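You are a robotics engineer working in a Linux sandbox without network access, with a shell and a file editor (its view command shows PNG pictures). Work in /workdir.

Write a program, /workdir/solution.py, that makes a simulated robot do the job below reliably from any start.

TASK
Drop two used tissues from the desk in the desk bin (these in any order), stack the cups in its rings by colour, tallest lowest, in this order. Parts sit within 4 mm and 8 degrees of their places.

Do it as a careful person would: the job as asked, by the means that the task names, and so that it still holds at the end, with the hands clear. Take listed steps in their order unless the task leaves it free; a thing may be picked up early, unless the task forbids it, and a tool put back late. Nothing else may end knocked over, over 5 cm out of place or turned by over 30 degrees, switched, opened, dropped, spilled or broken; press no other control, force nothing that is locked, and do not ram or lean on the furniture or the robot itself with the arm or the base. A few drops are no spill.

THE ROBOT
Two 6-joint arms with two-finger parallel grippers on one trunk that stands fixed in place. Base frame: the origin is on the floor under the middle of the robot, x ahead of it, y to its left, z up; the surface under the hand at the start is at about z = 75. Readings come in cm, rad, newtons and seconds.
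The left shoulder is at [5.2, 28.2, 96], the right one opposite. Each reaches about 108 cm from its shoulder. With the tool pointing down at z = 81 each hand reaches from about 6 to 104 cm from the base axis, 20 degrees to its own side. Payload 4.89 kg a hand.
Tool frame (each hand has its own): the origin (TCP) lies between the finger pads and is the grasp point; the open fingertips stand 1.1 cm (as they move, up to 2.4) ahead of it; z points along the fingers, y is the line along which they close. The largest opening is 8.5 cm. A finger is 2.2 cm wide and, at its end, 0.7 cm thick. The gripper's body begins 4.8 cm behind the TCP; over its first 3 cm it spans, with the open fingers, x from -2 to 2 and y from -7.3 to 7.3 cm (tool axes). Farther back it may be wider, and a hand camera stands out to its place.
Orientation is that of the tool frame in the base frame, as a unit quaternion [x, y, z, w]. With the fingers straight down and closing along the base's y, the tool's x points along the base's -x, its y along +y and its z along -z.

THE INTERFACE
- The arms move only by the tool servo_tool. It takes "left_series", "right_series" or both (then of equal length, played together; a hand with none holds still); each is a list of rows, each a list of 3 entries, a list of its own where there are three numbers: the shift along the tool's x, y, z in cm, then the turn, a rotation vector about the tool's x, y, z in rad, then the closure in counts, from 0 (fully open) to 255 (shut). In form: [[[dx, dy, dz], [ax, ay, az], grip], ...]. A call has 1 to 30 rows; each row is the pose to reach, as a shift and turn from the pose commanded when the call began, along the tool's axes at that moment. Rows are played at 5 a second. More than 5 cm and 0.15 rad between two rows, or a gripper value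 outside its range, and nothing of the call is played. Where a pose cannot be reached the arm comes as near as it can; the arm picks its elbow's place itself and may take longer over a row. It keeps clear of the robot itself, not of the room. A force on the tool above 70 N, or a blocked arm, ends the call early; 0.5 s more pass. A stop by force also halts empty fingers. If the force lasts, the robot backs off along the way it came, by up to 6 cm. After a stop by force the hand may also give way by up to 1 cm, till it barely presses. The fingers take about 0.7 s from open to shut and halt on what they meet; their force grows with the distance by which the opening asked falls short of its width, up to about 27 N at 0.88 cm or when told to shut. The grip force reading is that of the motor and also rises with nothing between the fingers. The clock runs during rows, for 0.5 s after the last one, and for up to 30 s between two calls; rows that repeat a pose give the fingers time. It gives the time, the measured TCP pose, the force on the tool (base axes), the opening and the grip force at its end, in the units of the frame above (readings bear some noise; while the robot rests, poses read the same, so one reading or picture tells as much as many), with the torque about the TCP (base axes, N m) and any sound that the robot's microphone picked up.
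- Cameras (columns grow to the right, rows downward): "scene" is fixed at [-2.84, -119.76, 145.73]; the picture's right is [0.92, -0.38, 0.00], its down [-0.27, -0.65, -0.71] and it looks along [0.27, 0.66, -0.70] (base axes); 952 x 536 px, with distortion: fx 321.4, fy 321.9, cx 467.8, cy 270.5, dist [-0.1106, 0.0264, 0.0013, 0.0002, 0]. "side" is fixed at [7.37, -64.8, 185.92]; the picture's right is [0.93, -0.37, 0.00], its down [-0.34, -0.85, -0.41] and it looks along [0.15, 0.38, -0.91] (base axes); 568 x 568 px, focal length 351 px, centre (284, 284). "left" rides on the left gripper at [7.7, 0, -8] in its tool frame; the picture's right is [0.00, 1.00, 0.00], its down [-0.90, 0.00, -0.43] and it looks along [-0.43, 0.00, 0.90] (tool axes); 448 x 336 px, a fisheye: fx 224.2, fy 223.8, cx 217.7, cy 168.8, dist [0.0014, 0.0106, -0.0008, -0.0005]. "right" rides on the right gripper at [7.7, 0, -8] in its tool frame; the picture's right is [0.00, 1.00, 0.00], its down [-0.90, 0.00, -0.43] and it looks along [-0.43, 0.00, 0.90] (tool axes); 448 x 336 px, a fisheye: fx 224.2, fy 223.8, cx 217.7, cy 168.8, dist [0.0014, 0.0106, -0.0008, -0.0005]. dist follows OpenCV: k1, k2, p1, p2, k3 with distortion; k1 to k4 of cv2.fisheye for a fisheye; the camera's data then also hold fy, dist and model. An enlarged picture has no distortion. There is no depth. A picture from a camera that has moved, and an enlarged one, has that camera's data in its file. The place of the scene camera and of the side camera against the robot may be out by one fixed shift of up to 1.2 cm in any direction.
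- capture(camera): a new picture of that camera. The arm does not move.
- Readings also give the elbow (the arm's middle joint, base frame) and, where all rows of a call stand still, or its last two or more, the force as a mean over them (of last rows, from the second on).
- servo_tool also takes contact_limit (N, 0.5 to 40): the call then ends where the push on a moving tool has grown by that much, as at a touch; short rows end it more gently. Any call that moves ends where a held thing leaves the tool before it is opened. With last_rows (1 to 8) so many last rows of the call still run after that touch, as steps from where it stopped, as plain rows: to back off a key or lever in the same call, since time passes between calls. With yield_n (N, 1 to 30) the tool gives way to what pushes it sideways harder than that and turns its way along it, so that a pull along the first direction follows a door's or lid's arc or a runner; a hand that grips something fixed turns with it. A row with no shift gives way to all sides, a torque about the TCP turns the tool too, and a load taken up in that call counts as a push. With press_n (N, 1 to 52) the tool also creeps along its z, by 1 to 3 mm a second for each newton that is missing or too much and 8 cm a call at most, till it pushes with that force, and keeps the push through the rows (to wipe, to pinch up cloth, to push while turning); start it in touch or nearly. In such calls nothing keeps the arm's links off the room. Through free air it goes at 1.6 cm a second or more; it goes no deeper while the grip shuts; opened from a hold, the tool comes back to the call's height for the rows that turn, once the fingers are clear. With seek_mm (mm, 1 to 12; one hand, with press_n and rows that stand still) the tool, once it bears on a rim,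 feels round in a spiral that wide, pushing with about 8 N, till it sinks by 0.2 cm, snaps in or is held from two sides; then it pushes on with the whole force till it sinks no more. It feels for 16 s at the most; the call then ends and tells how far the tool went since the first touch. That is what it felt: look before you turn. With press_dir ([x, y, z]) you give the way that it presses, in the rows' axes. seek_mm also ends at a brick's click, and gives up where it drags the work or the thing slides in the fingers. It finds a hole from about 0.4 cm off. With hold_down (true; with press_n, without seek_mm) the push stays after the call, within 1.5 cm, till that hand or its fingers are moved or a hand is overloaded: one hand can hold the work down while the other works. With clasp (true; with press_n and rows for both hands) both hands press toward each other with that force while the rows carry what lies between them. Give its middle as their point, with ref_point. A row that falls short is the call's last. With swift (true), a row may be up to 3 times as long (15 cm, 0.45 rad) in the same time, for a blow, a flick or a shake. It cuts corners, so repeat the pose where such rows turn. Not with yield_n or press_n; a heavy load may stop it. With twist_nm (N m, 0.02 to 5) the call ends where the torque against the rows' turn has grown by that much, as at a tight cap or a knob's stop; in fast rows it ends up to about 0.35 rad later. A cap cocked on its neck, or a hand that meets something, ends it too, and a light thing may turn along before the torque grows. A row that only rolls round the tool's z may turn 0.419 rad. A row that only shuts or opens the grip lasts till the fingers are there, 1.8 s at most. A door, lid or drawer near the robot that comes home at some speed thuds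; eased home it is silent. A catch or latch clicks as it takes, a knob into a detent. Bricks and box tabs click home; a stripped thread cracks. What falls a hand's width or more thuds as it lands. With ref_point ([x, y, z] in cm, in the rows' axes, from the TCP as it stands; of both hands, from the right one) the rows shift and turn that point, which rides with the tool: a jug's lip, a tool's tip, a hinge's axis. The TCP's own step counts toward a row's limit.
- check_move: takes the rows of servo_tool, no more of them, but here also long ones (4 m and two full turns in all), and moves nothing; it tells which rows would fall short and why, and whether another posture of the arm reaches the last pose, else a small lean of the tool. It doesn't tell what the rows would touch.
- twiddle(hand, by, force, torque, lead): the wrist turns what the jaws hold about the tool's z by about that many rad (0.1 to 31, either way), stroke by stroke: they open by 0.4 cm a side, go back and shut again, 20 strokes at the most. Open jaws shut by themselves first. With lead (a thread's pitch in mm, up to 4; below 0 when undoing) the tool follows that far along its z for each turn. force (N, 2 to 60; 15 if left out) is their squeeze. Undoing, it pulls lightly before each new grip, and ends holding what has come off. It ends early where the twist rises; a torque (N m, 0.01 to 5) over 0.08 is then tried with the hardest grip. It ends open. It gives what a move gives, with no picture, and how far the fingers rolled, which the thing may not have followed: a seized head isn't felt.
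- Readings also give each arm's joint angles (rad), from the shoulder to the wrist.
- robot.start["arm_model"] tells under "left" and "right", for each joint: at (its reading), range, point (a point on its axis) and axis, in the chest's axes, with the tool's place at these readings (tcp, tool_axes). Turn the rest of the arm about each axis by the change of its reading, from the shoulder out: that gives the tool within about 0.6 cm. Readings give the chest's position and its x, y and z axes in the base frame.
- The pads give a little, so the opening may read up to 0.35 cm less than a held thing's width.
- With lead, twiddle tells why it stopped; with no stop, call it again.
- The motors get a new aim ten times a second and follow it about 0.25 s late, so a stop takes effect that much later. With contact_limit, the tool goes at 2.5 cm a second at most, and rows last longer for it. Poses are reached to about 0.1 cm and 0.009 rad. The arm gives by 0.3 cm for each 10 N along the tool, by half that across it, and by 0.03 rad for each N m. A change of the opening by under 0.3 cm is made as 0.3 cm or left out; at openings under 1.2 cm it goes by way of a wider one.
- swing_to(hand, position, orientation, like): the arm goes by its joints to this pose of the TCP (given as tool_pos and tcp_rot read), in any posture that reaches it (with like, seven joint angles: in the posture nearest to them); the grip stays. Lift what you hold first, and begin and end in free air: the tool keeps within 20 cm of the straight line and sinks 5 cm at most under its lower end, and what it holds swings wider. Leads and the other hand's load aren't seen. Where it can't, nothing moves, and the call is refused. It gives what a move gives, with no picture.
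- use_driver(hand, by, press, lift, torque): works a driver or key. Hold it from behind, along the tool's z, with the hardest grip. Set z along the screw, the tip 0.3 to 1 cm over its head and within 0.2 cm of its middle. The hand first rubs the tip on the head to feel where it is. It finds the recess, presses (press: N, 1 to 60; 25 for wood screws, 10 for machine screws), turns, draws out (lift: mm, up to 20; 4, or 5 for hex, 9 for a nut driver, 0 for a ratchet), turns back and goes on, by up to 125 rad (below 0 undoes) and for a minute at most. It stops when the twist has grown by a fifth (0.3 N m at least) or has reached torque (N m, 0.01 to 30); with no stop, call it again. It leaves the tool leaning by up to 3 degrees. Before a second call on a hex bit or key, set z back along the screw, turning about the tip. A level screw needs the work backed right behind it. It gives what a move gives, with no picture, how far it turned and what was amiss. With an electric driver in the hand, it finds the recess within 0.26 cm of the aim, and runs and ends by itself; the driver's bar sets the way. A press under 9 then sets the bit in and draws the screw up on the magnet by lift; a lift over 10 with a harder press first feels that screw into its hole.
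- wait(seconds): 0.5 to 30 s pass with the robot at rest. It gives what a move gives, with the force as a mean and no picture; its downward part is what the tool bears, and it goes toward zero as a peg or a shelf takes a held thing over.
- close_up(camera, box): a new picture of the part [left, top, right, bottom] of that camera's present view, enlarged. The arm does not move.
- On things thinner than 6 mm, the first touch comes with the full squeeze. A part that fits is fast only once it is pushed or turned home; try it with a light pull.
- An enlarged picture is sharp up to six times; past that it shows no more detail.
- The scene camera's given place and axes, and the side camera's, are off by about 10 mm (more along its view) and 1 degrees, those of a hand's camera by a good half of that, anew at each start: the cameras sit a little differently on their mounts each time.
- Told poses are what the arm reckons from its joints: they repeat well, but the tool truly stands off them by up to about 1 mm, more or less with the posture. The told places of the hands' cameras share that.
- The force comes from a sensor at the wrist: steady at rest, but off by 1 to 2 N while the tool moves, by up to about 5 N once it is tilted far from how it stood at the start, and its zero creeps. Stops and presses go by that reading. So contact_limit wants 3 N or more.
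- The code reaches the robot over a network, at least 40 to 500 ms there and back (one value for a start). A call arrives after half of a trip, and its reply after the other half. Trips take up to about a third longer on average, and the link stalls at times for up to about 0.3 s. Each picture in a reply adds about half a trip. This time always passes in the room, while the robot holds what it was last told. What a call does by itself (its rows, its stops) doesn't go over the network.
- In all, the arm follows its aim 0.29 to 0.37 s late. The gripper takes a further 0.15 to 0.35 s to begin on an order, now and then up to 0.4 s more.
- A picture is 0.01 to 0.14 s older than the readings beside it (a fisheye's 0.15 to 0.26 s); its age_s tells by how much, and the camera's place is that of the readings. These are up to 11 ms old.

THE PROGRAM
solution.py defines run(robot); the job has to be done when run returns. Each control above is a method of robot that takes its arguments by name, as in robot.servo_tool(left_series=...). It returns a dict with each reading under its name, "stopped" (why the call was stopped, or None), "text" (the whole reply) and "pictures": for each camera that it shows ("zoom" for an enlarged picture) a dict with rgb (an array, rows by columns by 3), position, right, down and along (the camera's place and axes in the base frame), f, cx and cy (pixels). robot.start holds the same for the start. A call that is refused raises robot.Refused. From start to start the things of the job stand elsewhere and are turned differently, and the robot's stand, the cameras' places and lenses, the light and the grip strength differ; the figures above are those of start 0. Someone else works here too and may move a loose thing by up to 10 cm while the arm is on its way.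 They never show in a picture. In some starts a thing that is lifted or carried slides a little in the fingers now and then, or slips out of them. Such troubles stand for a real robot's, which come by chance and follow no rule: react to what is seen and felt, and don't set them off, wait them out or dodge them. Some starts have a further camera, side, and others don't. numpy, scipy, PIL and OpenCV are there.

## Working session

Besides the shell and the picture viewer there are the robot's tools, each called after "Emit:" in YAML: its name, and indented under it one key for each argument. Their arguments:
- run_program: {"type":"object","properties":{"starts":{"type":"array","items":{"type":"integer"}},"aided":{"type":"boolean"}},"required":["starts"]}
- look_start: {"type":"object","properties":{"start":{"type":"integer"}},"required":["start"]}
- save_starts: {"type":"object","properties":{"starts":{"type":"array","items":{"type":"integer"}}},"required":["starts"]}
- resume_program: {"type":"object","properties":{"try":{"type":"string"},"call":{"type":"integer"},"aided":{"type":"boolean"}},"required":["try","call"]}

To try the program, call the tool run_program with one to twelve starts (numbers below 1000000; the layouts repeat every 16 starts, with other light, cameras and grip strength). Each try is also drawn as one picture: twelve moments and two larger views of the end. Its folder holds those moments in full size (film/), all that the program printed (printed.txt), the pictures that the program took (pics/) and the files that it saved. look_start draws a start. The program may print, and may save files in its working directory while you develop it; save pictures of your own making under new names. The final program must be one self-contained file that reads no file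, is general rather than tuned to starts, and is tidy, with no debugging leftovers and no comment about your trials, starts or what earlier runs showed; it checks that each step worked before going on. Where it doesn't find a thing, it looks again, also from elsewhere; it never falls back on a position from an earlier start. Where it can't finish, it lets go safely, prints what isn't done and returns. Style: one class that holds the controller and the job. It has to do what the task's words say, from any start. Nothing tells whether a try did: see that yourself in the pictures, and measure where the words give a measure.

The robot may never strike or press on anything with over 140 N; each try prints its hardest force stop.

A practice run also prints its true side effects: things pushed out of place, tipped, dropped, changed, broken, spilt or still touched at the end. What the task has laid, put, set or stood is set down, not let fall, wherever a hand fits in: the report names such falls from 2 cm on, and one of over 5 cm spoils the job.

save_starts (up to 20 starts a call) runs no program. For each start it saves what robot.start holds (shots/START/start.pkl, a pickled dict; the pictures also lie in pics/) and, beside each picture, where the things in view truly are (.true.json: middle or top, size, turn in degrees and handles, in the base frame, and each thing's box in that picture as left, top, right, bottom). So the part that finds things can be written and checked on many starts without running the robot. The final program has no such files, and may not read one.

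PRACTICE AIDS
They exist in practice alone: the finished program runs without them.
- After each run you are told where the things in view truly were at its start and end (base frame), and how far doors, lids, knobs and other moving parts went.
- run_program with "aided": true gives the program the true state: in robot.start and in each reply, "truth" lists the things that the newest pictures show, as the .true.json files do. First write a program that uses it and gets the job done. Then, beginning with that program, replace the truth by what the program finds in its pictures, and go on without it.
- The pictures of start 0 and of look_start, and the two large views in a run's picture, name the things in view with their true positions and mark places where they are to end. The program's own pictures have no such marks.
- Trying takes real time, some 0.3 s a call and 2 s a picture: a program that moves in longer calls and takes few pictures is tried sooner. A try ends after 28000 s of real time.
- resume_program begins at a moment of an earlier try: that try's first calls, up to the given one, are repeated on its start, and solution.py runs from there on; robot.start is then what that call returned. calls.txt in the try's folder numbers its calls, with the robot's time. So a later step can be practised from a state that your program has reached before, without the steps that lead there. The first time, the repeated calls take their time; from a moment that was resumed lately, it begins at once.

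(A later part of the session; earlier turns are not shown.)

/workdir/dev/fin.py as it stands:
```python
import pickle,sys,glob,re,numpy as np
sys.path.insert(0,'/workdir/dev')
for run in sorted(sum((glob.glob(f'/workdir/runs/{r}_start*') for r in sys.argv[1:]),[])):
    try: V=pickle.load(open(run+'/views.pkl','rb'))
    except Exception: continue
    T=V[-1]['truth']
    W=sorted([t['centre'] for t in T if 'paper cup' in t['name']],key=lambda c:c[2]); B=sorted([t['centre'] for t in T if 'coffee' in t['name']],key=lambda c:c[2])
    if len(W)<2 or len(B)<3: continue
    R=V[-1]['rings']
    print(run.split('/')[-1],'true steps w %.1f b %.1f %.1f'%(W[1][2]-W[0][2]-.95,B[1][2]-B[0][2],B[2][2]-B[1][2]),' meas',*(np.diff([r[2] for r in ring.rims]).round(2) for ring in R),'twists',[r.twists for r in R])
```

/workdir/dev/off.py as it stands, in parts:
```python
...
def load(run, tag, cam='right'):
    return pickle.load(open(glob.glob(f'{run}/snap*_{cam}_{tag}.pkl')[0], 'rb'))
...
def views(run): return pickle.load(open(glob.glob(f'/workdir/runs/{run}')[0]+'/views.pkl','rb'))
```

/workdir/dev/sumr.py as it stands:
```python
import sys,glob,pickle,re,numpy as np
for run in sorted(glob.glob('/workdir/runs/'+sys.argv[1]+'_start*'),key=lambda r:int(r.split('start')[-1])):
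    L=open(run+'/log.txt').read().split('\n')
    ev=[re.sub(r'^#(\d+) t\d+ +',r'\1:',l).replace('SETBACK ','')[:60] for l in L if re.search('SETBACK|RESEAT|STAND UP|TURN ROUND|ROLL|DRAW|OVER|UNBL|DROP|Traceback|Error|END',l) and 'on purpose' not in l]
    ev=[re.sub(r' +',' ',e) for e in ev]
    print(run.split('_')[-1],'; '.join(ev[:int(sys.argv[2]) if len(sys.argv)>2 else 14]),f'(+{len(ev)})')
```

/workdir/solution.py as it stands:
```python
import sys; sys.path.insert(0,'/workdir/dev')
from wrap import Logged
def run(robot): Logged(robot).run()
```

Emit:
run_program:
  starts: [224,251,269,216,201,248,263,296,233,283]
  aided: true

```text
start 224: the program ran to its end; ended at 486 s after 241 calls; force stops 0; side effects: none; picture: runs/050_start224/film.png
truly, at the start (base frame, cm): used tissue middle [44.0, 44.4, 76.1], its own corners [[38.3, 48.0, 79.3], [38.0, 37.5, 75.2], [51.3, 38.8, 78.4], [51.3, 52.1, 75.0]], 75% lying open; desk bin middle [52.6, 1.0, 79.6], turned -31.0 degrees; used tissue middle [42.9, 26.3, 76.1], its own corners [[34.7, 34.1, 75.0], [38.8, 24.2, 77.0], [49.5, 19.6, 78.5], [47.5, 29.7, 78.3]], 69% lying open; tall used paper cup middle [55.5, -23.9, 80.8], turned -91.0 degrees; short used paper cup middle [37.5, -33.0, 79.8], turned 73.0 degrees; used coffee cup middle [38.4, -23.0, 78.0], turned -104.0 degrees; used coffee cup middle [52.4, -33.2, 78.0], turned -74.0 degrees; used coffee cup middle [43.9, -43.4, 78.0], turned -116.0 degrees; bottle cap middle [80.5, -33.7, 94.0], turned -90.0 degrees; drinking bottle middle [80.5, -33.5, 84.5], turned -90.0 degrees; charging plug middle [61.5, -41.9, 75.4], turned 90.0 degrees; sticky note middle [70.0, -64.0, 106.0], turned 180.0 degrees; large notebook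 cover middle [68.7, 22.3, 75.5], turned to -0.0 degrees (shut 0.0, open 175.0)
truly, at the end (base frame, cm): used tissue middle [48.1, 1.8, 77.5], its own corners [[37.6, 4.4, 76.2], [45.8, -3.9, 79.9], [55.9, -1.6, 80.8], [50.9, 4.2, 76.6]], 54% lying open; desk bin middle [52.6, 1.0, 79.6], turned -31.0 degrees; used tissue middle [48.4, 5.0, 78.8], its own corners [[42.2, 4.3, 79.9], [45.8, -1.1, 79.8], [53.8, 6.1, 82.7], [53.7, 10.8, 76.2]], 37% lying open; tall used paper cup middle [64.4, -0.3, 81.6], turned -98.0 degrees; short used paper cup middle [64.4, -0.3, 85.2], turned 82.0 degrees; used coffee cup middle [59.5, -8.9, 78.8], turned -103.0 degrees; used coffee cup middle [59.5, -8.9, 81.2], turned -64.0 degrees; used coffee cup middle [59.5, -8.9, 83.4], turned -107.0 degrees; bottle cap middle [80.5, -33.7, 94.0], turned -90.0 degrees; click pad middle [76.8, 2.3, 76.6], slid to -0.0 (shut 0.0, open 0.1); back arrow key middle [82.0, -6.3, 76.6], slid to -0.0 (shut 0.0, open 0.1); second shift key middle [83.9, -9.0, 76.6], slid to -0.0 (shut 0.0, open 0.1); drinking bottle middle [80.5, -33.5, 84.5], turned -90.0 degrees; enter key middle [85.6, -9.4, 76.6], slid to -0.0 (shut 0.0, open 0.1); space key middle [81.9, 2.5, 76.6], slid to -0.0 (shut 0.0, open 0.1); laptop middle [83.3, 1.8, 75.9], turned -89.0 degrees
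truly, parts that move: large notebook cover turns from 0 (shut) to 175 (open) degrees: -0 at the start, -0 to -0 on the way, -0 at the end; click pad slides from 0 (shut) to 1 (open) mm: -0 at the start, -0 to -0 on the way, -0 at the end; earbud case lid turns from 0 (shut) to 105 (open) degrees: -0 at the start, -0 to -0 on the way, -0 at the end; small notebook cover turns from 0 (shut) to 175 (open) degrees: -0 at the start, -0 to -0 on the way, -0 at the end; ctrl key slides from 0 (shut) to 1 (open) mm: -0 at the start, -0 to -0 on the way, -0 at the end; shift key slides from 0 (shut) to 1 (open) mm: -0 at the start, -0 to -0 on the way, -0 at the end; space key slides from 0 (shut) to 1 (open) mm: -0 at the start, -0 to -0 on the way, -0 at the end; second shift key slides from 0 (shut) to 1 (open) mm: -0 at the start, -0 to -0 on the way, -0 at the end
Done.

start 251: the program ran to its end; ended at 538 s after 328 calls; force stops 0; side effects: none; picture: runs/050_start251/film.png
truly, at the start (base frame, cm): used tissue middle [49.0, 39.4, 76.1], its own corners [[43.3, 43.0, 79.3], [43.0, 32.5, 75.2], [56.3, 33.8, 78.4], [56.3, 47.1, 75.0]], 75% lying open; desk bin middle [48.5, 0.3, 79.6], turned -92.0 degrees; used tissue middle [47.6, 22.3, 76.7], its own corners [[39.4, 29.7, 75.0], [43.0, 20.9, 77.2], [53.2, 15.5, 78.1], [51.9, 25.0, 78.3]], 61% lying open; tall used paper cup middle [62.6, -23.8, 80.8], turned -161.0 degrees; short used paper cup middle [42.2, -40.4, 79.8], turned -174.0 degrees; used coffee cup middle [45.3, -29.0, 78.0], turned -112.0 degrees; used coffee cup middle [57.2, -37.5, 78.0], turned -107.0 degrees; used coffee cup middle [53.9, -52.6, 78.0], turned -108.0 degrees; bottle cap middle [85.5, -38.7,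 94.0], turned -90.0 degrees; large notebook middle [72.5, 17.1, 75.2], turned -118.0 degrees; large notebook cover middle [73.7, 17.3, 75.5], turned to -0.0 degrees (shut 0.0, open 175.0); earbud case lid middle [86.4, 18.0, 77.1], turned to -0.0 degrees (shut 0.0, open 105.0); drinking bottle middle [85.5, -38.5, 84.5], turned -90.0 degrees; earbud case middle [86.5, 18.0, 75.7], turned -78.0 degrees; ctrl key middle [86.8, 10.1, 76.6], slid to -0.0 (shut 0.0, open 0.1); wet wipe middle [87.8, 36.1, 80.4], its own corners [[81.5, 31.7, 80.3], [80.8, 38.7, 80.7], [94.2, 40.1, 80.7], [94.9, 33.1, 80.3]], 36% lying open
truly, at the end (base frame, cm): used tissue middle [49.5, 3.7, 77.2], its own corners [[50.2, 11.7, 76.3], [46.4, 5.3, 78.0], [49.1, -5.1, 79.8], [54.3, 2.8, 77.2]], 47% lying open; desk bin middle [48.5, 0.3, 79.6], turned -92.0 degrees; used tissue middle [48.3, 7.2, 78.7], its own corners [[42.4, 6.1, 78.8], [44.9, 0.9, 78.6], [54.7, 4.2, 82.5], [53.4, 13.9, 76.5]], 46% lying open; tall used paper cup middle [52.9, -10.8, 81.6], turned -104.0 degrees; short used paper cup middle [52.9, -10.8, 85.2], turned -149.0 degrees; used coffee cup middle [42.8, -10.5, 78.8], turned -167.0 degrees; used coffee cup middle [42.8, -10.5, 81.1], turned -56.0 degrees; used coffee cup middle [42.8, -10.5, 83.3], turned -55.0 degrees
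truly, parts that move: large notebook cover turns from 0 (shut) to 175 (open) degrees: -0 at the start, -0 to -0 on the way, -0 at the end; earbud case lid turns from 0 (shut) to 105 (open) degrees: -0 at the start, -0 to -0 on the way, -0 at the end; ctrl key slides from 0 (shut) to 1 (open) mm: -0 at the start, -0 to -0 on the way, -0 at the end; fn key slides from 0 (shut) to 1 (open) mm: -0 at the start, -0 to -0 on the way, -0 at the end; lock key slides from 0 (shut) to 1 (open) mm: -0 at the start, -0 to -0 on the way, -0 at the end; small notebook cover turns from 0 (shut) to 175 (open) degrees: -0 at the start, -0 to -0 on the way, -0 at the end; click pad slides from 0 (shut) to 1 (open) mm: -0 at the start, -0 to -0 on the way, -0 at the end; alt key slides from 0 (shut) to 1 (open) mm: -0 at the start, -0 to -0 on the way, -0 at the end
Done.

start 269: the program ran to its end; ended at 457 s after 245 calls; force stops 0; side effects: none; picture: runs/050_start269/film.png
truly, at the start (base frame, cm): used tissue middle [37.9, 36.3, 76.1], its own corners [[29.7, 44.1, 75.0], [33.8, 34.2, 77.0], [44.5, 29.6, 78.5], [42.5, 39.7, 78.3]], 69% lying open; desk bin middle [48.7, 12.9, 79.9], turned 13.0 degrees; used tissue middle [39.0, 54.4, 76.1], its own corners [[33.3, 58.0, 79.3], [33.0, 47.5, 75.2], [46.3, 48.8, 78.4], [46.3, 62.1, 75.0]], 75% lying open; tall used paper cup middle [47.5, -8.0, 80.8], turned 76.0 degrees; short used paper cup middle [36.2, -23.7, 79.8], turned 169.0 degrees; used coffee cup middle [35.6, -8.7, 78.0], turned -85.0 degrees; used coffee cup middle [51.7, -23.7, 78.0], turned -67.0 degrees; used coffee cup middle [40.9, -34.5, 78.0], turned -79.0 degrees; wipes lid middle [77.2, 57.0, 82.5], turned to 170.0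 degrees (shut 0.0, open 150.0); wet wipe middle [77.8, 51.1, 80.4], its own corners [[71.5, 46.7, 80.3], [70.8, 53.7, 80.7], [84.2, 55.1, 80.7], [84.9, 48.1, 80.3]], 36% lying open; wet wipes pack middle [77.8, 51.1, 78.5], turned -84.0 degrees; earbud case lid middle [76.4, 33.0, 77.1], turned to -0.0 degrees (shut 0.0, open 105.0); large notebook cover middle [63.0, 31.7, 75.7], turned to 1.1 degrees (shut 0.0, open 175.0); small notebook cover middle [76.3, 48.3, 75.4], turned to -0.0 degrees (shut 0.0, open 175.0); small notebook middle [76.3, 48.3, 75.2], turned 39.0 degrees; bottle cap middle [75.5, -23.7, 94.0], turned -90.0 degrees
truly, at the end (base frame, cm): used tissue middle [43.2, 10.1, 77.2], its own corners [[33.7, 14.6, 76.2], [39.3, 8.8, 76.6], [50.0, 6.9, 80.0], [47.9, 13.0, 77.6]], 51% lying open; desk bin middle [48.7, 12.9, 79.9], turned 13.0 degrees; used tissue middle [43.8, 14.3, 78.7], its own corners [[37.5, 13.4, 79.3], [40.3, 8.0, 78.7], [49.5, 14.5, 82.0], [48.5, 21.2, 76.5]], 44% lying open; tall used paper cup middle [58.3, 20.1, 81.9], turned 77.0 degrees; short used paper cup middle [58.2, 20.1, 85.6], turned 167.0 degrees; used coffee cup middle [60.7, 10.5, 79.2], turned -97.0 degrees; used coffee cup middle [60.7, 10.5, 81.4], turned -97.0 degrees; used coffee cup middle [60.6, 10.4, 83.5], turned -96.0 degrees; click pad middle [71.8, 12.3, 76.6], slid to -0.0 (shut 0.0, open 0.1); laptop lid middle [94.2, 12.0, 86.5], turned to 115.5 degrees (shut 0.0, open 115.0); space key middle [76.9, 12.5, 76.6], slid to -0.0 (shut 0.0, open 0.1); second alt key middle [77.0, 5.7, 76.6], slid to -0.0 (shut 0.0, open 0.1); letter m key middle [78.7, 9.9, 76.6], slid to -0.0 (shut 0.0, open 0.1); letter n key middle [78.7, 11.8, 76.6], slid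 to -0.0 (shut 0.0, open 0.1); back arrow key middle [77.0, 3.7, 76.6], slid to -0.0 (shut 0.0, open 0.1); full stop key middle [78.8, 6.1, 76.6], slid to -0.0 (shut 0.0, open 0.1)
truly, parts that move: wipes lid turns from 0 (shut) to 150 (open) degrees: 170 at the start, 170 to 170 on the way, 170 at the end; earbud case lid turns from 0 (shut) to 105 (open) degrees: -0 at the start, -0 to -0 on the way, -0 at the end; large notebook cover turns from 0 (shut) to 175 (open) degrees: 1.1 at the start, 1 to 1.1 on the way, 1 at the end; small notebook cover turns from 0 (shut) to 175 (open) degrees: -0 at the start, -0 to -0 on the way, -0 at the end; click pad slides from 0 (shut) to 1 (open) mm: -0 at the start, -0 to -0 on the way, -0 at the end; ctrl key slides from 0 (shut) to 1 (open) mm: -0 at the start, -0 to -0 on the way, -0 at the end; space key slides from 0 (shut) to 1 (open) mm: -0 at the start, -0 to -0 on the way, -0 at the end; second shift key slides from 0 (shut) to 1 (open) mm: -0 at the start, -0 to -0 on the way, -0 at the end
Done.

start 216: the program ran to its end; ended at 511 s after 293 calls; force stops 0; side effects: none; picture: runs/050_start216/film.png
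truly, at the start (base frame, cm): used tissue middle [37.2, 32.3, 76.3], its own corners [[29.2, 40.3, 75.0], [33.2, 30.5, 76.3], [42.0, 26.9, 78.9], [41.9, 35.3, 78.3]], 67% lying open; desk bin middle [43.3, 10.6, 79.8], turned 55.0 degrees; used tissue middle [39.0, 49.4, 76.1], its own corners [[33.3, 53.0, 79.3], [33.0, 42.5, 75.2], [46.3, 43.8, 78.4], [46.3, 57.1, 75.0]], 75% lying open; tall used paper cup middle [50.9, -18.5, 80.8], turned 83.0 degrees; short used paper cup middle [32.4, -28.2, 79.8], turned 122.0 degrees; used coffee cup middle [31.9, -13.3, 78.0], turned -91.0 degrees; used coffee cup middle [51.9, -29.0, 78.0], turned -95.0 degrees; used coffee cup middle [42.3, -41.7, 78.0], turned -102.0 degrees; bottle cap middle [75.5, -28.7, 94.0], turned -90.0 degrees; drinking bottle middle [75.5, -28.5, 84.5], turned -90.0 degrees; forward arrow key middle [77.1, -7.0, 76.6], slid to -0.0 (shut 0.0, open 0.1); down arrow key middle [77.1, -5.1, 76.6], slid to -0.0 (shut 0.0, open 0.1); large notebook cover middle [63.7, 27.3, 75.5], turned to -0.0 degrees (shut 0.0, open 175.0); large notebook middle [62.5, 27.1, 75.2], turned -118.0 degrees; up arrow key middle [77.1, -3.3, 76.6], slid to -0.0 (shut 0.0, open 0.1); charging plug middle [56.5, -36.9, 75.4], turned 90.0 degrees
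truly, at the end (base frame, cm): used tissue middle [39.4, 5.2, 77.4], its own corners [[31.8, 11.1, 76.3], [35.5, 4.6, 76.4], [40.3, 2.5, 78.1], [44.7, 5.6, 78.0]], 40% lying open; desk bin middle [43.3, 10.6, 79.8], turned 55.0 degrees; used tissue middle [40.2, 9.8, 78.6], its own corners [[34.9, 10.4, 81.2], [36.7, 3.7, 78.6], [46.6, 8.5, 82.2], [45.5, 15.6, 76.4]], 43% lying open; tall used paper cup middle [45.6, 22.5, 81.8], turned 106.0 degrees; short used paper cup middle [45.6, 22.5, 85.5], turned 128.0 degrees; used coffee cup middle [53.7, 16.8, 79.1], turned -76.0 degrees; used coffee cup middle [53.6, 16.8, 81.3], turned -76.0 degrees; used coffee cup middle [53.6, 16.8, 83.5], turned -76.0 degrees; click pad middle [71.8, 7.3, 76.6], slid to -0.0 (shut 0.0, open 0.1); large notebook cover middle [63.8, 27.3, 75.5], turned to -0.0 degrees (shut 0.0, open 175.0); lock key middle [76.8, 16.2, 76.6], slid to -0.0 (shut 0.0, open 0.1); fn key middle [76.8, 18.1, 76.6], slid to -0.0 (shut 0.0, open 0.1); alt key middle [76.8, 14.3, 76.6], slid to -0.0 (shut 0.0, open 0.1); ctrl key middle [76.8, 20.1, 76.6], slid to -0.0 (shut 0.0, open 0.1); letter z key middle [78.6, 16.2, 76.6], slid to -0.0 (shut 0.0, open 0.1); letter x key middle [78.6, 14.3, 76.6], slid to -0.0 (shut 0.0, open 0.1)
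truly, parts that move: forward arrow key slides from 0 (shut) to 1 (open) mm: -0 at the start, -0 to -0 on the way, -0 at the end; down arrow key slides from 0 (shut) to 1 (open) mm: -0 at the start, -0 to -0 on the way, -0 at the end; large notebook cover turns from 0 (shut) to 175 (open) degrees: -0 at the start, -0 to -0 on the way, -0 at the end; up arrow key slides from 0 (shut) to 1 (open) mm: -0 at the start, -0 to -0 on the way, -0 at the end; wipes lid turns from 0 (shut) to 150 (open) degrees: 170 at the start, 170 to 170 on the way, 170 at the end; earbud case lid turns from 0 (shut) to 105 (open) degrees: -0 at the start, -0 to -0 on the way, -0 at the end; small notebook cover turns from 0 (shut) to 175 (open) degrees: -0 at the start, -0 to -0 on the way, -0 at the end; ctrl key slides from 0 (shut) to 1 (open) mm: -0 at the start, -0 to -0 on the way, -0 at the end
Done.

start 201: the program ran to its end; ended at 385 s after 220 calls; force stops 0; side effects: none; picture: runs/050_start201/film.png
truly, at the start (base frame, cm): used tissue middle [37.9, 31.3, 76.1], its own corners [[29.7, 39.1, 75.0], [33.8, 29.2, 77.0], [44.5, 24.6, 78.5], [42.5, 34.7, 78.3]], 69% lying open; desk bin middle [44.5, 5.3, 79.8], turned 23.0 degrees; used tissue middle [39.0, 49.4, 76.1], its own corners [[33.3, 53.0, 79.3], [32.9, 42.5, 75.2], [46.3, 43.8, 78.4], [46.3, 57.1, 75.0]], 75% lying open; tall used paper cup middle [46.6, -16.7, 80.8], turned 10.0 degrees; short used paper cup middle [30.9, -30.9, 79.8], turned 77.0 degrees; used coffee cup middle [36.6, -15.5, 78.0], turned -106.0 degrees; used coffee cup middle [47.7, -26.7, 78.0], turned -106.0 degrees; used coffee cup middle [40.3, -41.1, 78.0], turned -87.0 degrees; bottle cap middle [75.5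, -28.7, 94.0], turned -90.0 degrees; drinking bottle middle [75.5, -28.5, 84.5], turned -90.0 degrees; large notebook cover middle [57.4, 29.1, 75.5], turned to -0.0 degrees (shut 0.0, open 175.0); click pad middle [71.8, 7.4, 76.6], slid to -0.0 (shut 0.0, open 0.1); second shift key middle [78.9, -4.0, 76.6], slid to -0.0 (shut 0.0, open 0.1); wipes lid middle [77.2, 52.0, 82.5], turned to 170.0 degrees (shut 0.0, open 150.0); enter key middle [80.6, -4.4, 76.6], slid to -0.0 (shut 0.0, open 0.1); wet wipe middle [77.8, 46.1, 80.4], its own corners [[71.5, 41.7, 80.3], [70.7, 48.7, 80.7], [84.2, 50.1, 80.7], [84.9, 43.1, 80.3]], 36% lying open
truly, at the end (base frame, cm): used tissue middle [39.8, 2.4, 77.3], its own corners [[32.3, 9.1, 76.3], [35.6, 0.5, 79.6], [46.0, -3.3, 79.9], [45.4, 4.9, 77.4]], 50% lying open; desk bin middle [44.5, 5.2, 79.8], turned 23.0 degrees; used tissue middle [40.1, 5.4, 78.5], its own corners [[34.6, 4.0, 80.3], [37.5, 1.4, 81.0], [47.4, 1.2, 80.0], [45.3, 12.6, 76.4]], 45% lying open; tall used paper cup middle [52.7, 14.2, 81.8], turned 13.0 degrees; short used paper cup middle [52.7, 14.2, 85.4], turned 80.0 degrees; used coffee cup middle [56.6, 5.1, 79.0], turned -76.0 degrees; used coffee cup middle [56.6, 5.0, 81.2], turned -121.0 degrees; used coffee cup middle [56.6, 5.0, 83.4], turned -97.0 degrees; click pad middle [71.8, 7.4, 76.6], slid to -0.0 (shut 0.0, open 0.1); space key middle [76.9, 7.5, 76.6], slid to -0.0 (shut 0.0, open 0.1); bottle cap middle [75.5, -28.7, 94.0], turned -90.0 degrees; letter n key middle [78.7, 6.8, 76.6], slid to -0.0 (shut 0.0, open 0.1); laptop lid middle [94.2, 7.0, 86.5], turned to 115.5 degrees (shut 0.0, open 115.0); slash key middle [78.8, -0.8, 76.6], slid to -0.0 (shut 0.0, open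 0.1); laptop middle [78.3, 6.8, 75.9], turned -89.0 degrees; letter j key middle [80.5, 5.9, 76.6], slid to -0.0 (shut 0.0, open 0.1)
truly, parts that move: large notebook cover turns from 0 (shut) to 175 (open) degrees: -0 at the start, -0 to -0 on the way, -0 at the end; click pad slides from 0 (shut) to 1 (open) mm: -0 at the start, -0 to -0 on the way, -0 at the end; second shift key slides from 0 (shut) to 1 (open) mm: -0 at the start, -0 to -0 on the way, -0 at the end; wipes lid turns from 0 (shut) to 150 (open) degrees: 170 at the start, 170 to 170 on the way, 170 at the end; enter key slides from 0 (shut) to 1 (open) mm: -0 at the start, -0 to -0 on the way, -0 at the end; earbud case lid turns from 0 (shut) to 105 (open) degrees: -0 at the start, -0 to -0 on the way, -0 at the end; small notebook cover turns from 0 (shut) to 175 (open) degrees: -0 at the start, -0 to -0 on the way, -0 at the end; ctrl key slides from 0 (shut) to 1 (open) mm: -0 at the start, -0 to -0 on the way, -0 at the end
Done.

start 248: the program ran to its end; ended at 594 s after 372 calls; force stops 0; side effects: none; picture: runs/050_start248/film.png
truly, at the start (base frame, cm): used tissue middle [37.2, 32.4, 76.3], its own corners [[29.2, 40.3, 75.0], [33.2, 30.6, 76.3], [42.0, 26.9, 78.9], [41.9, 35.3, 78.3]], 67% lying open; desk bin middle [43.3, 10.6, 79.8], turned 55.0 degrees; used tissue middle [39.0, 49.4, 76.1], its own corners [[33.3, 53.0, 79.3], [32.9, 42.5, 75.2], [46.3, 43.8, 78.4], [46.3, 57.1, 75.0]], 75% lying open; tall used paper cup middle [50.9, -18.5, 80.8], turned 83.0 degrees; short used paper cup middle [32.4, -28.2, 79.8], turned 122.0 degrees; used coffee cup middle [31.9, -13.3, 78.0], turned -91.0 degrees; used coffee cup middle [51.9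, -29.0, 78.0], turned -95.0 degrees; used coffee cup middle [42.3, -41.7, 78.0], turned -102.0 degrees; wet wipe middle [77.8, 46.1, 80.4], its own corners [[71.5, 41.7, 80.3], [70.7, 48.7, 80.7], [84.2, 50.1, 80.7], [84.9, 43.1, 80.3]], 36% lying open; wipes lid middle [77.2, 52.0, 82.5], turned to 170.0 degrees (shut 0.0, open 150.0); earbud case lid middle [76.4, 28.0, 77.1], turned to -0.0 degrees (shut 0.0, open 105.0); large notebook cover middle [63.7, 27.3, 75.5], turned to -0.0 degrees (shut 0.0, open 175.0); wet wipes pack middle [77.8, 46.2, 78.5], turned -84.0 degrees; small notebook cover middle [76.3, 43.3, 75.4], turned to -0.0 degrees (shut 0.0, open 175.0); ctrl key middle [76.8, 20.2, 76.6], slid to -0.0 (shut 0.0, open 0.1); fn key middle [76.8, 18.1, 76.6], slid to -0.0 (shut 0.0, open 0.1)
truly, at the end (base frame, cm): used tissue middle [39.6, 4.7, 77.3], its own corners [[31.8, 11.0, 76.3], [35.5, 4.1, 76.5], [40.6, 2.6, 77.2], [43.9, 4.5, 77.4]], 42% lying open; desk bin middle [43.3, 10.6, 79.8], turned 55.0 degrees; used tissue middle [40.7, 8.4, 78.3], its own corners [[36.2, 7.8, 80.9], [37.3, 3.9, 79.4], [46.3, 4.0, 81.5], [47.2, 14.7, 76.6]], 46% lying open; tall used paper cup middle [45.6, 22.6, 81.8], turned 127.0 degrees; short used paper cup middle [45.5, 22.6, 85.5], turned 170.0 degrees; used coffee cup middle [53.7, 16.8, 79.1], turned -68.0 degrees; used coffee cup middle [53.7, 16.8, 81.3], turned -90.0 degrees; used coffee cup middle [53.7, 16.8, 83.5], turned -90.0 degrees; large notebook cover middle [63.7, 27.3, 75.5], turned to -0.0 degrees (shut 0.0, open 175.0)
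truly, parts that move: wipes lid turns from 0 (shut) to 150 (open) degrees: 170 at the start, 170 to 170 on the way, 170 at the end; earbud case lid turns from 0 (shut) to 105 (open) degrees: -0 at the start, -0 to -0 on the way, -0 at the end; large notebook cover turns from 0 (shut) to 175 (open) degrees: -0 at the start, -0 to -0 on the way, -0 at the end; small notebook cover turns from 0 (shut) to 175 (open) degrees: -0 at the start, -0 to -0 on the way, -0 at the end; ctrl key slides from 0 (shut) to 1 (open) mm: -0 at the start, -0 to -0 on the way, -0 at the end; fn key slides from 0 (shut) to 1 (open) mm: -0 at the start, -0 to -0 on the way, -0 at the end; click pad slides from 0 (shut) to 1 (open) mm: -0 at the start, -0 to -0 on the way, -0 at the end; space key slides from 0 (shut) to 1 (open) mm: -0 at the start, -0 to -0 on the way, -0 at the end
Done.

start 263: the program ran to its end; ended at 504 s after 301 calls; force stops 0; side effects: none; picture: runs/050_start263/film.png
truly, at the start (base frame, cm): used tissue middle [37.4, 32.5, 76.1], its own corners [[29.2, 40.3, 75.0], [33.3, 30.7, 76.4], [42.7, 26.1, 78.4], [41.7, 35.1, 77.8]], 67% lying open; desk bin middle [43.9, 13.6, 79.9], turned 176.0 degrees; used tissue middle [39.0, 49.4, 76.1], its own corners [[33.3, 53.0, 79.3], [33.0, 42.5, 75.2], [46.3, 43.8, 78.4], [46.3, 57.1, 75.0]], 75% lying open; tall used paper cup middle [53.1, -15.5, 80.8], turned -54.0 degrees; short used paper cup middle [31.8, -28.1, 79.8], turned 7.0 degrees; used coffee cup middle [39.6, -14.5, 78.0], turned -84.0 degrees; used coffee cup middle [47.9, -27.8, 78.0], turned -109.0 degrees; used coffee cup middle [44.6, -40.2, 78.0], turned -122.0 degrees; bottle cap middle [75.5, -28.7, 94.0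], turned -90.0 degrees; wipes lid middle [77.2, 52.0, 82.5], turned to 170.0 degrees (shut 0.0, open 150.0); click pad middle [71.8, 7.3, 76.6], slid to -0.0 (shut 0.0, open 0.1); down arrow key middle [77.1, -5.1, 76.6], slid to -0.0 (shut 0.0, open 0.1); forward arrow key middle [77.1, -7.0, 76.6], slid to -0.0 (shut 0.0, open 0.1); up arrow key middle [77.1, -3.3, 76.6], slid to -0.0 (shut 0.0, open 0.1); back arrow key middle [77.0, -1.3, 76.6], slid to -0.0 (shut 0.0, open 0.1); drinking bottle middle [75.5, -28.5, 84.5], turned -90.0 degrees
truly, at the end (base frame, cm): used tissue middle [48.5, 12.2, 77.7], its own corners [[38.3, 15.0, 76.3], [46.1, 8.0, 79.9], [55.9, 10.3, 81.3], [50.9, 14.3, 76.8]], 53% lying open; desk bin middle [43.9, 13.6, 79.9], turned 176.0 degrees; used tissue middle [49.4, 16.0, 79.2], its own corners [[44.2, 16.5, 81.5], [45.2, 9.9, 78.9], [55.5, 15.3, 83.2], [54.8, 21.6, 76.6]], 43% lying open; tall used paper cup middle [32.5, 9.3, 81.6], turned -60.0 degrees; short used paper cup middle [32.5, 9.3, 85.2], turned 7.0 degrees; used coffee cup middle [33.1, 19.3, 78.9], turned -51.0 degrees; used coffee cup middle [33.1, 19.3, 81.1], turned -74.0 degrees; used coffee cup middle [33.0, 19.3, 83.3], turned -74.0 degrees
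truly, parts that move: wipes lid turns from 0 (shut) to 150 (open) degrees: 170 at the start, 170 to 170 on the way, 170 at the end; click pad slides from 0 (shut) to 1 (open) mm: -0 at the start, -0 to -0 on the way, -0 at the end; down arrow key slides from 0 (shut) to 1 (open) mm: -0 at the start, -0 to -0 on the way, -0 at the end; forward arrow key slides from 0 (shut) to 1 (open) mm: -0 at the start, -0 to -0 on the way, -0 at the end; up arrow key slides from 0 (shut) to 1 (open) mm: -0 at the start, -0 to -0 on the way, -0 at the end; back arrow key slides from 0 (shut) to 1 (open) mm: -0 at the start, -0 to -0 on the way, -0 at the end; small notebook cover turns from 0 (shut) to 175 (open) degrees: -0 at the start, -0 to -0 on the way, -0 at the end; large notebook cover turns from 0 (shut) to 175 (open) degrees: 1.1 at the start, 1.1 to 1.1 on the way, 1.1 at the end
Done.

start 296: the program ran to its end; ended at 520 s after 314 calls; force stops 0; side effects: none; picture: runs/050_start296/film.png
truly, at the start (base frame, cm): used tissue middle [37.2, 32.3, 76.3], its own corners [[29.2, 40.3, 75.0], [33.2, 30.5, 76.3], [42.0, 26.9, 78.9], [41.9, 35.3, 78.3]], 67% lying open; desk bin middle [43.3, 10.6, 79.8], turned 55.0 degrees; used tissue middle [39.0, 49.4, 76.1], its own corners [[33.3, 53.0, 79.3], [33.0, 42.5, 75.2], [46.3, 43.8, 78.4], [46.3, 57.1, 75.0]], 75% lying open; tall used paper cup middle [50.9, -18.5, 80.8], turned 83.0 degrees; short used paper cup middle [32.4, -28.2, 79.8], turned 122.0 degrees; used coffee cup middle [31.9, -13.3, 78.0], turned -91.0 degrees; used coffee cup middle [51.9, -29.0, 78.0], turned -95.0 degrees; used coffee cup middle [42.3, -41.7, 78.0], turned -102.0 degrees; bottle cap middle [75.5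, -28.7, 94.0], turned -90.0 degrees; drinking bottle middle [75.5, -28.5, 84.5], turned -90.0 degrees; charging plug middle [56.5, -36.9, 75.4], turned 90.0 degrees; large notebook cover middle [63.7, 27.3, 75.5], turned to -0.0 degrees (shut 0.0, open 175.0); sticky note middle [65.0, -59.0, 106.0], turned 180.0 degrees
truly, at the end (base frame, cm): used tissue middle [39.8, 4.4, 77.3], its own corners [[31.9, 10.7, 76.3], [35.7, 4.0, 76.4], [41.0, 2.4, 77.3], [44.9, 4.2, 77.6]], 41% lying open; desk bin middle [43.3, 10.6, 79.8], turned 55.0 degrees; used tissue middle [40.6, 8.4, 78.3], its own corners [[35.6, 7.0, 80.2], [38.3, 2.2, 79.0], [46.0, 6.9, 82.3], [45.6, 15.3, 76.4]], 43% lying open; tall used paper cup middle [45.5, 22.5, 81.8], turned 105.0 degrees; short used paper cup middle [45.5, 22.5, 85.4], turned 150.0 degrees; used coffee cup middle [53.7, 16.7, 79.1], turned -65.0 degrees; used coffee cup middle [53.7, 16.7, 81.3], turned -87.0 degrees; used coffee cup middle [53.7, 16.7, 83.6], turned -89.0 degrees; click pad middle [71.8, 7.3, 76.6], slid to -0.0 (shut 0.0, open 0.1); large notebook cover middle [63.8, 27.3, 75.5], turned to -0.0 degrees (shut 0.0, open 175.0); alt key middle [76.8, 14.3, 76.6], slid to -0.0 (shut 0.0, open 0.1); shift key middle [78.6, 19.2, 76.6], slid to -0.0 (shut 0.0, open 0.1); earbud case lid middle [76.4, 28.0, 77.1], turned to -0.0 degrees (shut 0.0, open 105.0); space key middle [76.9, 7.5, 76.6], slid to -0.0 (shut 0.0, open 0.1); caps key middle [80.4, 19.7, 76.6], slid to -0.0 (shut 0.0, open 0.1); laptop middle [78.3, 6.8, 75.9], turned -89.0 degrees
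truly, parts that move: large notebook cover turns from 0 (shut) to 175 (open) degrees: -0 at the start, -0 to -0 on the way, -0 at the end; earbud case lid turns from 0 (shut) to 105 (open) degrees: -0 at the start, -0 to -0 on the way, -0 at the end; small notebook cover turns from 0 (shut) to 175 (open) degrees: -0 at the start, -0 to -0 on the way, -0 at the end; ctrl key slides from 0 (shut) to 1 (open) mm: -0 at the start, -0 to -0 on the way, -0 at the end; click pad slides from 0 (shut) to 1 (open) mm: -0 at the start, -0 to -0 on the way, -0 at the end; space key slides from 0 (shut) to 1 (open) mm: -0 at the start, -0 to -0 on the way, -0 at the end; forward arrow key slides from 0 (shut) to 1 (open) mm: -0 at the start, -0 to -0 on the way, -0 at the end; second shift key slides from 0 (shut) to 1 (open) mm: -0 at the start, -0 to -0 on the way, -0 at the end
Done.

start 233: the program ran to its end; ended at 390 s after 222 calls; force stops 0; side effects: none; picture: runs/050_start233/film.png
truly, at the start (base frame, cm): used tissue middle [37.9, 31.3, 76.1], its own corners [[29.7, 39.1, 75.0], [33.8, 29.2, 77.0], [44.5, 24.6, 78.5], [42.5, 34.7, 78.3]], 69% lying open; desk bin middle [44.5, 5.3, 79.8], turned 23.0 degrees; used tissue middle [39.0, 49.4, 76.1], its own corners [[33.3, 53.0, 79.3], [32.9, 42.5, 75.2], [46.3, 43.8, 78.4], [46.3, 57.1, 75.0]], 75% lying open; tall used paper cup middle [46.6, -16.7, 80.8], turned 10.0 degrees; short used paper cup middle [30.9, -30.9, 79.8], turned 77.0 degrees; used coffee cup middle [36.6, -15.5, 78.0], turned -106.0 degrees; used coffee cup middle [47.7, -26.7, 78.0], turned -106.0 degrees; used coffee cup middle [40.3, -41.1, 78.0], turned -87.0 degrees; bottle cap middle [75.5, -28.7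, 94.0], turned -90.0 degrees; large notebook cover middle [57.4, 29.1, 75.5], turned to -0.0 degrees (shut 0.0, open 175.0); drinking bottle middle [75.5, -28.5, 84.5], turned -90.0 degrees; sticky note middle [65.0, -58.9, 106.0], turned -180.0 degrees
truly, at the end (base frame, cm): used tissue middle [39.0, 1.7, 77.3], its own corners [[30.4, 6.3, 76.3], [34.9, 0.3, 76.3], [42.4, -2.6, 77.7], [44.0, 3.4, 77.6]], 42% lying open; desk bin middle [44.5, 5.2, 79.8], turned 23.0 degrees; used tissue middle [40.4, 4.7, 79.0], its own corners [[35.2, 4.8, 81.1], [37.5, -0.8, 79.0], [45.5, 3.3, 82.4], [45.8, 10.4, 76.4]], 38% lying open; tall used paper cup middle [52.7, 14.2, 81.8], turned 12.0 degrees; short used paper cup middle [52.7, 14.2, 85.4], turned 80.0 degrees; used coffee cup middle [56.6, 5.0, 79.0], turned -79.0 degrees; used coffee cup middle [56.5, 4.9, 81.2], turned -124.0 degrees; used coffee cup middle [56.5, 4.9, 83.4], turned -101.0 degrees; click pad middle [71.8, 7.4, 76.6], slid to -0.0 (shut 0.0, open 0.1); bottle cap middle [75.5, -28.7, 94.0], turned -90.0 degrees; space key middle [76.9, 7.5, 76.6], slid to -0.0 (shut 0.0, open 0.1); letter m key middle [78.7, 4.9, 76.6], slid to -0.0 (shut 0.0, open 0.1); laptop lid middle [94.2, 7.0, 86.5], turned to 115.5 degrees (shut 0.0, open 115.0); laptop middle [78.3, 6.8, 75.9], turned -89.0 degrees; letter k key middle [80.5, 4.0, 76.6], slid to -0.0 (shut 0.0, open 0.1); second shift key middle [78.9, -4.0, 76.6], slid to -0.0 (shut 0.0, open 0.1)
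truly, parts that move: large notebook cover turns from 0 (shut) to 175 (open) degrees: -0 at the start, -0 to -0 on the way, -0 at the end; earbud case lid turns from 0 (shut) to 105 (open) degrees: -0 at the start, -0 to -0 on the way, -0 at the end; small notebook cover turns from 0 (shut) to 175 (open) degrees: -0 at the start, -0 to -0 on the way, -0 at the end; click pad slides from 0 (shut) to 1 (open) mm: -0 at the start, -0 to -0 on the way, -0 at the end; ctrl key slides from 0 (shut) to 1 (open) mm: -0 at the start, -0 to -0 on the way, -0 at the end; lock key slides from 0 (shut) to 1 (open) mm: -0 at the start, -0 to -0 on the way, -0 at the end; shift key slides from 0 (shut) to 1 (open) mm: -0 at the start, -0 to -0 on the way, -0 at the end; space key slides from 0 (shut) to 1 (open) mm: -0 at the start, -0 to -0 on the way, -0 at the end
Done.

start 283: the program ran to its end; ended at 465 s after 240 calls; force stops 0; side effects: none; picture: runs/050_start283/film.png
truly, at the start (base frame, cm): used tissue middle [49.0, 39.4, 76.1], its own corners [[43.3, 43.0, 79.3], [43.0, 32.5, 75.2], [56.3, 33.8, 78.4], [56.3, 47.1, 75.0]], 75% lying open; desk bin middle [48.5, 0.3, 79.6], turned -92.0 degrees; used tissue middle [47.6, 22.3, 76.7], its own corners [[39.4, 29.7, 75.0], [43.0, 20.9, 77.2], [53.2, 15.5, 78.1], [51.9, 25.0, 78.3]], 61% lying open; tall used paper cup middle [62.6, -23.8, 80.8], turned -161.0 degrees; short used paper cup middle [42.2, -40.4, 79.8], turned -174.0 degrees; used coffee cup middle [45.3, -29.0, 78.0], turned -112.0 degrees; used coffee cup middle [57.2, -37.5, 78.0], turned -107.0 degrees; used coffee cup middle [53.9, -52.6, 78.0], turned -108.0 degrees; large notebook middle [72.5, 17.1, 75.2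], turned -118.0 degrees; large notebook cover middle [73.7, 17.3, 75.5], turned to -0.0 degrees (shut 0.0, open 175.0); wipes lid middle [87.2, 42.0, 82.5], turned to 170.0 degrees (shut 0.0, open 150.0); wet wipe middle [87.8, 36.1, 80.4], its own corners [[81.5, 31.7, 80.3], [80.8, 38.7, 80.7], [94.2, 40.1, 80.7], [94.9, 33.1, 80.3]], 36% lying open; bottle cap middle [85.5, -38.7, 94.0], turned -90.0 degrees; wet wipes pack middle [87.8, 36.1, 78.5], turned -84.0 degrees; earbud case lid middle [86.4, 18.0, 77.1], turned to -0.0 degrees (shut 0.0, open 105.0); small notebook cover middle [86.3, 33.3, 75.4], turned to -0.0 degrees (shut 0.0, open 175.0)
truly, at the end (base frame, cm): used tissue middle [49.1, 4.7, 77.9], its own corners [[50.2, 12.2, 76.4], [45.3, 6.7, 79.4], [48.6, -0.5, 79.1], [54.4, 1.8, 80.0]], 36% lying open; desk bin middle [48.5, 0.3, 79.6], turned -92.0 degrees; used tissue middle [48.0, 7.8, 78.8], its own corners [[41.6, 7.6, 77.8], [43.4, 2.3, 80.1], [53.9, 7.3, 82.8], [52.8, 14.2, 76.2]], 41% lying open; tall used paper cup middle [53.1, -11.1, 81.6], turned 133.0 degrees; short used paper cup middle [53.0, -11.1, 85.2], turned -159.0 degrees; used coffee cup middle [43.0, -10.7, 78.8], turned -173.0 degrees; used coffee cup middle [43.0, -10.7, 81.0], turned -60.0 degrees; used coffee cup middle [43.0, -10.7, 83.1], turned -61.0 degrees
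truly, parts that move: large notebook cover turns from 0 (shut) to 175 (open) degrees: -0 at the start, -0 to -0 on the way, -0 at the end; wipes lid turns from 0 (shut) to 150 (open) degrees: 170 at the start, 170 to 170 on the way, 170 at the end; earbud case lid turns from 0 (shut) to 105 (open) degrees: -0 at the start, -0 to -0 on the way, -0 at the end; small notebook cover turns from 0 (shut) to 175 (open) degrees: -0 at the start, -0 to -0 on the way, -0 at the end; ctrl key slides from 0 (shut) to 1 (open) mm: -0 at the start, -0 to -0 on the way, -0 at the end; fn key slides from 0 (shut) to 1 (open) mm: -0 at the start, -0 to -0 on the way, -0 at the end; click pad slides from 0 (shut) to 1 (open) mm: -0 at the start, -0 to -0 on the way, -0 at the end; lock key slides from 0 (shut) to 1 (open) mm: -0 at the start, -0 to -0 on the way, -0 at the end
Done.
```

```bash
cd /workdir; cp dev/sol.py solution.py; python3 dev/sumr.py 050 | sed 's/RESEAT /R/g; s/\[[^]]* \([-0-9.]*\) *\]/\1/g' | cut -c1-260; python3 dev/fin.py 050 | cut -c1-100; grep -h "leant\|fell\|thud" runs/050_*/log.txt | head
```

```text
start201 220:END cpu 25 (+1)
start216 130:Rwhite ; 209:Rbrown 0.16; 260:Rbrown 0.34; 293:END cpu 32 (+4)
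start224 128:Rwhite 0.43; 241:END cpu 28 (+2)
start233 222:END cpu 24 (+1)
start248 131:Rwhite 0.16; 155:Rwhite 0.45; 177:Rwhite 0.31; 200:Rwhite ; 296:the coffee cup is no longer where it was; 347:Rwhite 0.55; 372:END cpu 39 (+7)
start251 83:the tall cup is no longer where it was; 154:Rwhite 0.32; 177:Rwhite 0.48; 281:the coffee cup slipped out of the fingers; 328:END cpu 33 (+5)
start263 92:the tall cup slipped out of the fingers; 244:Rbrown 0.28; 266:Rbrown 0.32; 301:END cpu 32 (+4)
start269 211:Rbrown ; 245:END cpu 26 (+2)
start283 128:Rwhite 0.42; 240:END cpu 22 (+2)
start296 128:Rwhite 0.32; 151:Rwhite 0.33; 176:Rwhite 0.34; 264:the coffee cup is no longer where it was; 314:END cpu 34 (+5)
050_start201 true steps w 2.7 b 2.2 2.2  meas [2.65] [2.11 2.25] twists [0, 0]
050_start216 true steps w 2.8 b 2.2 2.2  meas [2.74] [2.26 2.12] twists [0, 1]
050_start224 true steps w 2.7 b 2.4 2.2  meas [2.68] [2.31 2.27] twists [0, 0]
050_start233 true steps w 2.7 b 2.2 2.2  meas [2.67] [2.2  2.21] twists [0, 0]
050_start248 true steps w 2.8 b 2.2 2.2  meas [3.2] [2.29 2.15] twists [1, 0]
050_start251 true steps w 2.7 b 2.3 2.2  meas [2.63] [2.29 2.2 ] twists [0, 0]
050_start263 true steps w 2.7 b 2.2 2.2  meas [2.7] [2.31 2.14] twists [0, 2]
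050_start269 true steps w 2.7 b 2.2 2.1  meas [2.73] [2.1  2.23] twists [0, 1]
050_start283 true steps w 2.7 b 2.2 2.1  meas [2.66] [2.09 2.17] twists [0, 0]
050_start296 true steps w 2.7 b 2.2 2.3  meas [2.67] [2.23 2.3 ] twists [0, 0]
```

```bash
cd /workdir; cat > dev/rs.py <<'E'
import sys; sys.path.insert(0,'/workdir/dev')
import pickle,glob,numpy as np
def pair(v,c):
    T=sorted([t for t in v['truth'] if 'cup' in t['name'] and np.linalg.norm(np.array(t['centre'][:2])-c)<2],key=lambda t:t['centre'][2])
    if len(T)<2: return None
    a,b=T[-2:]; w='paper' in a['name']
    return (a['centre'][2],b['centre'][2]-a['centre'][2]-(3.6 if w else 2.2),(b['yaw']-a['yaw']+11.25)%22.5-11.25,a['yaw'],b['yaw'],w)
for run in sorted(sum((glob.glob(f'/workdir/runs/{r}_start*') for r in sys.argv[1:]),[])):
    V=pickle.load(open(run+'/views.pkl','rb'))
    for i,v in enumerate(V):
        if v['by']==['reseat']:
            c=v['pose'][:2]; pre=[u for u in V[:i] if u['by']==['inspect']][-1]; post=[u for u in V[i:] if u['by']==['inspect']]
            if not post: continue
            a,m,b=pair(pre,c),pair(v,c),pair(post[0],c)
            if not(a and m and b): continue
            d=lambda x,y:(x-y+180)%360-180
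            print(run.split('_start')[-1],'wb'[not a[5]],f'pre {a[1]:+.1f} rel {a[2]:+5.1f} | lifted: low dz {m[0]-a[0]:+.1f} dyaw {d(m[3],a[3]):+3.0f} top dyaw {d(m[4],a[4]):+3.0f} rel {m[2]:+5.1f} | post {b[1]:+.1f} rel {b[2]:+5.1f} lowdyaw {d(b[3],a[3]):+3.0f}')
E
python3 dev/rs.py 043 050
```

```text
63 b pre +0.3 rel  +8.0 | lifted: low dz +0.0 dyaw  +3 top dyaw +11 rel  -6.5 | post +0.3 rel  -4.5 lowdyaw  +2
63 b pre +0.3 rel  -4.5 | lifted: low dz +0.0 dyaw  +0 top dyaw  +5 rel  +0.5 | post +0.0 rel  +0.5 lowdyaw  +0
63 b pre +0.3 rel +11.0 | lifted: low dz +0.0 dyaw  +0 top dyaw +11 rel  -0.5 | post +0.0 rel  -0.5 lowdyaw  +0
64 w pre +0.2 rel  +2.5 | lifted: low dz +0.0 dyaw  +1 top dyaw +12 rel  -9.0 | post +0.4 rel  -8.0 lowdyaw  +0
64 w pre +0.4 rel  -8.0 | lifted: low dz +0.0 dyaw  -1 top dyaw  +6 rel  -1.0 | post -0.2 rel  +0.0 lowdyaw  -1
65 b pre +0.3 rel  +6.0 | lifted: low dz +0.0 dyaw  +1 top dyaw +11 rel  -6.5 | post +0.3 rel  -5.5 lowdyaw  +0
65 b pre +0.3 rel  -5.5 | lifted: low dz +0.0 dyaw  -1 top dyaw  +6 rel  +1.5 | post +0.0 rel  +0.5 lowdyaw  +0
66 b pre +0.2 rel -10.5 | lifted: low dz +0.0 dyaw  +0 top dyaw +11 rel  +0.5 | post +0.0 rel  +0.5 lowdyaw  +0
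67 w pre +0.4 rel  +7.5 | lifted: low dz +0.0 dyaw  +3 top dyaw +12 rel  -6.0 | post +0.1 rel  -4.0 lowdyaw  +2
67 w pre +0.1 rel  -4.0 | lifted: low dz +1.2 dyaw  +3 top dyaw  +6 rel  -1.0 | post -0.1 rel  +0.0 lowdyaw  +2
67 b pre +0.4 rel -11.0 | lifted: low dz +0.0 dyaw +11 top dyaw +11 rel -11.0 | post +0.3 rel -10.0 lowdyaw +11
67 b pre +0.3 rel -10.0 | lifted: low dz +0.1 dyaw  +3 top dyaw  +3 rel -10.0 | post +0.3 rel  -9.0 lowdyaw  +2
67 b pre +0.3 rel  -9.0 | lifted: low dz +0.0 dyaw  -2 top dyaw +12 rel  +5.0 | post -0.0 rel  +0.0 lowdyaw  +1
69 w pre +0.5 rel  -9.5 | lifted: low dz +0.0 dyaw  +2 top dyaw +12 rel  +0.5 | post -0.1 rel  +0.5 lowdyaw  +2
216 w pre +0.5 rel  -8.5 | lifted: low dz +0.0 dyaw  -1 top dyaw +12 rel  +4.5 | post +0.1 rel  +0.5 lowdyaw  +1
216 b pre +0.1 rel  +7.5 | lifted: low dz +0.0 dyaw  +2 top dyaw +12 rel  -5.0 | post +0.0 rel  +0.0 lowdyaw  -3
216 b pre +0.3 rel  +8.5 | lifted: low dz +0.0 dyaw  +0 top dyaw +11 rel  -3.0 | post +0.0 rel  +0.0 lowdyaw  -3
224 w pre +0.4 rel +10.5 | lifted: low dz +0.0 dyaw  +0 top dyaw +12 rel  +0.0 | post -0.1 rel  +0.0 lowdyaw  +0
248 w pre +0.2 rel  -2.5 | lifted: low dz +0.0 dyaw  -1 top dyaw +11 rel  +9.5 | post +0.4 rel  +5.5 lowdyaw  +0
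248 w pre +0.4 rel  +5.5 | lifted: low dz +0.0 dyaw  +1 top dyaw  +6 rel +10.5 | post +0.3 rel  +9.5 lowdyaw  +1
248 w pre +0.3 rel  +9.5 | lifted: low dz +0.0 dyaw +12 top dyaw +11 rel  +8.5 | post +0.5 rel  +7.5 lowdyaw +13
248 w pre +0.5 rel  +7.5 | lifted: low dz +0.0 dyaw  +0 top dyaw  +6 rel  -9.0 | post +0.2 rel  -9.0 lowdyaw  -2
248 w pre +0.5 rel  -7.0 | lifted: low dz +1.2 dyaw +11 top dyaw +12 rel  -6.0 | post +0.1 rel  -2.0 lowdyaw  +9
251 w pre +0.3 rel  +9.5 | lifted: low dz +0.0 dyaw  +7 top dyaw +12 rel  -8.0 | post +0.5 rel  -8.0 lowdyaw  +7
251 w pre +0.5 rel  -8.0 | lifted: low dz +0.0 dyaw  -2 top dyaw  +5 rel  -1.0 | post -0.1 rel  +0.0 lowdyaw  -2
263 b pre +0.1 rel  +4.5 | lifted: low dz +0.0 dyaw  +1 top dyaw +11 rel  -8.0 | post +0.2 rel  -6.0 lowdyaw  -1
263 b pre +0.2 rel  -6.0 | lifted: low dz -0.1 dyaw  -1 top dyaw  +6 rel  +1.0 | post +0.0 rel  +0.0 lowdyaw  -1
269 b pre +0.2 rel  -9.0 | lifted: low dz +0.1 dyaw  -2 top dyaw +11 rel  +4.0 | post -0.1 rel  +1.0 lowdyaw  +0
283 w pre +0.4 rel +11.0 | lifted: low dz +0.0 dyaw  -1 top dyaw +11 rel  +0.5 | post +0.0 rel  +0.5 lowdyaw  -1
296 w pre +0.3 rel  -3.5 | lifted: low dz +0.0 dyaw  +0 top dyaw +11 rel  +7.5 | post +0.3 rel  +6.5 lowdyaw  -1
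296 w pre +0.3 rel  +6.5 | lifted: low dz +0.0 dyaw  +2 top dyaw  +6 rel +10.5 | post +0.3 rel +10.5 lowdyaw  +2
296 w pre +0.3 rel +10.5 | lifted: low dz +0.0 dyaw  +1 top dyaw +11 rel  -2.0 | post +0.0 rel  +0.0 lowdyaw  +0
```

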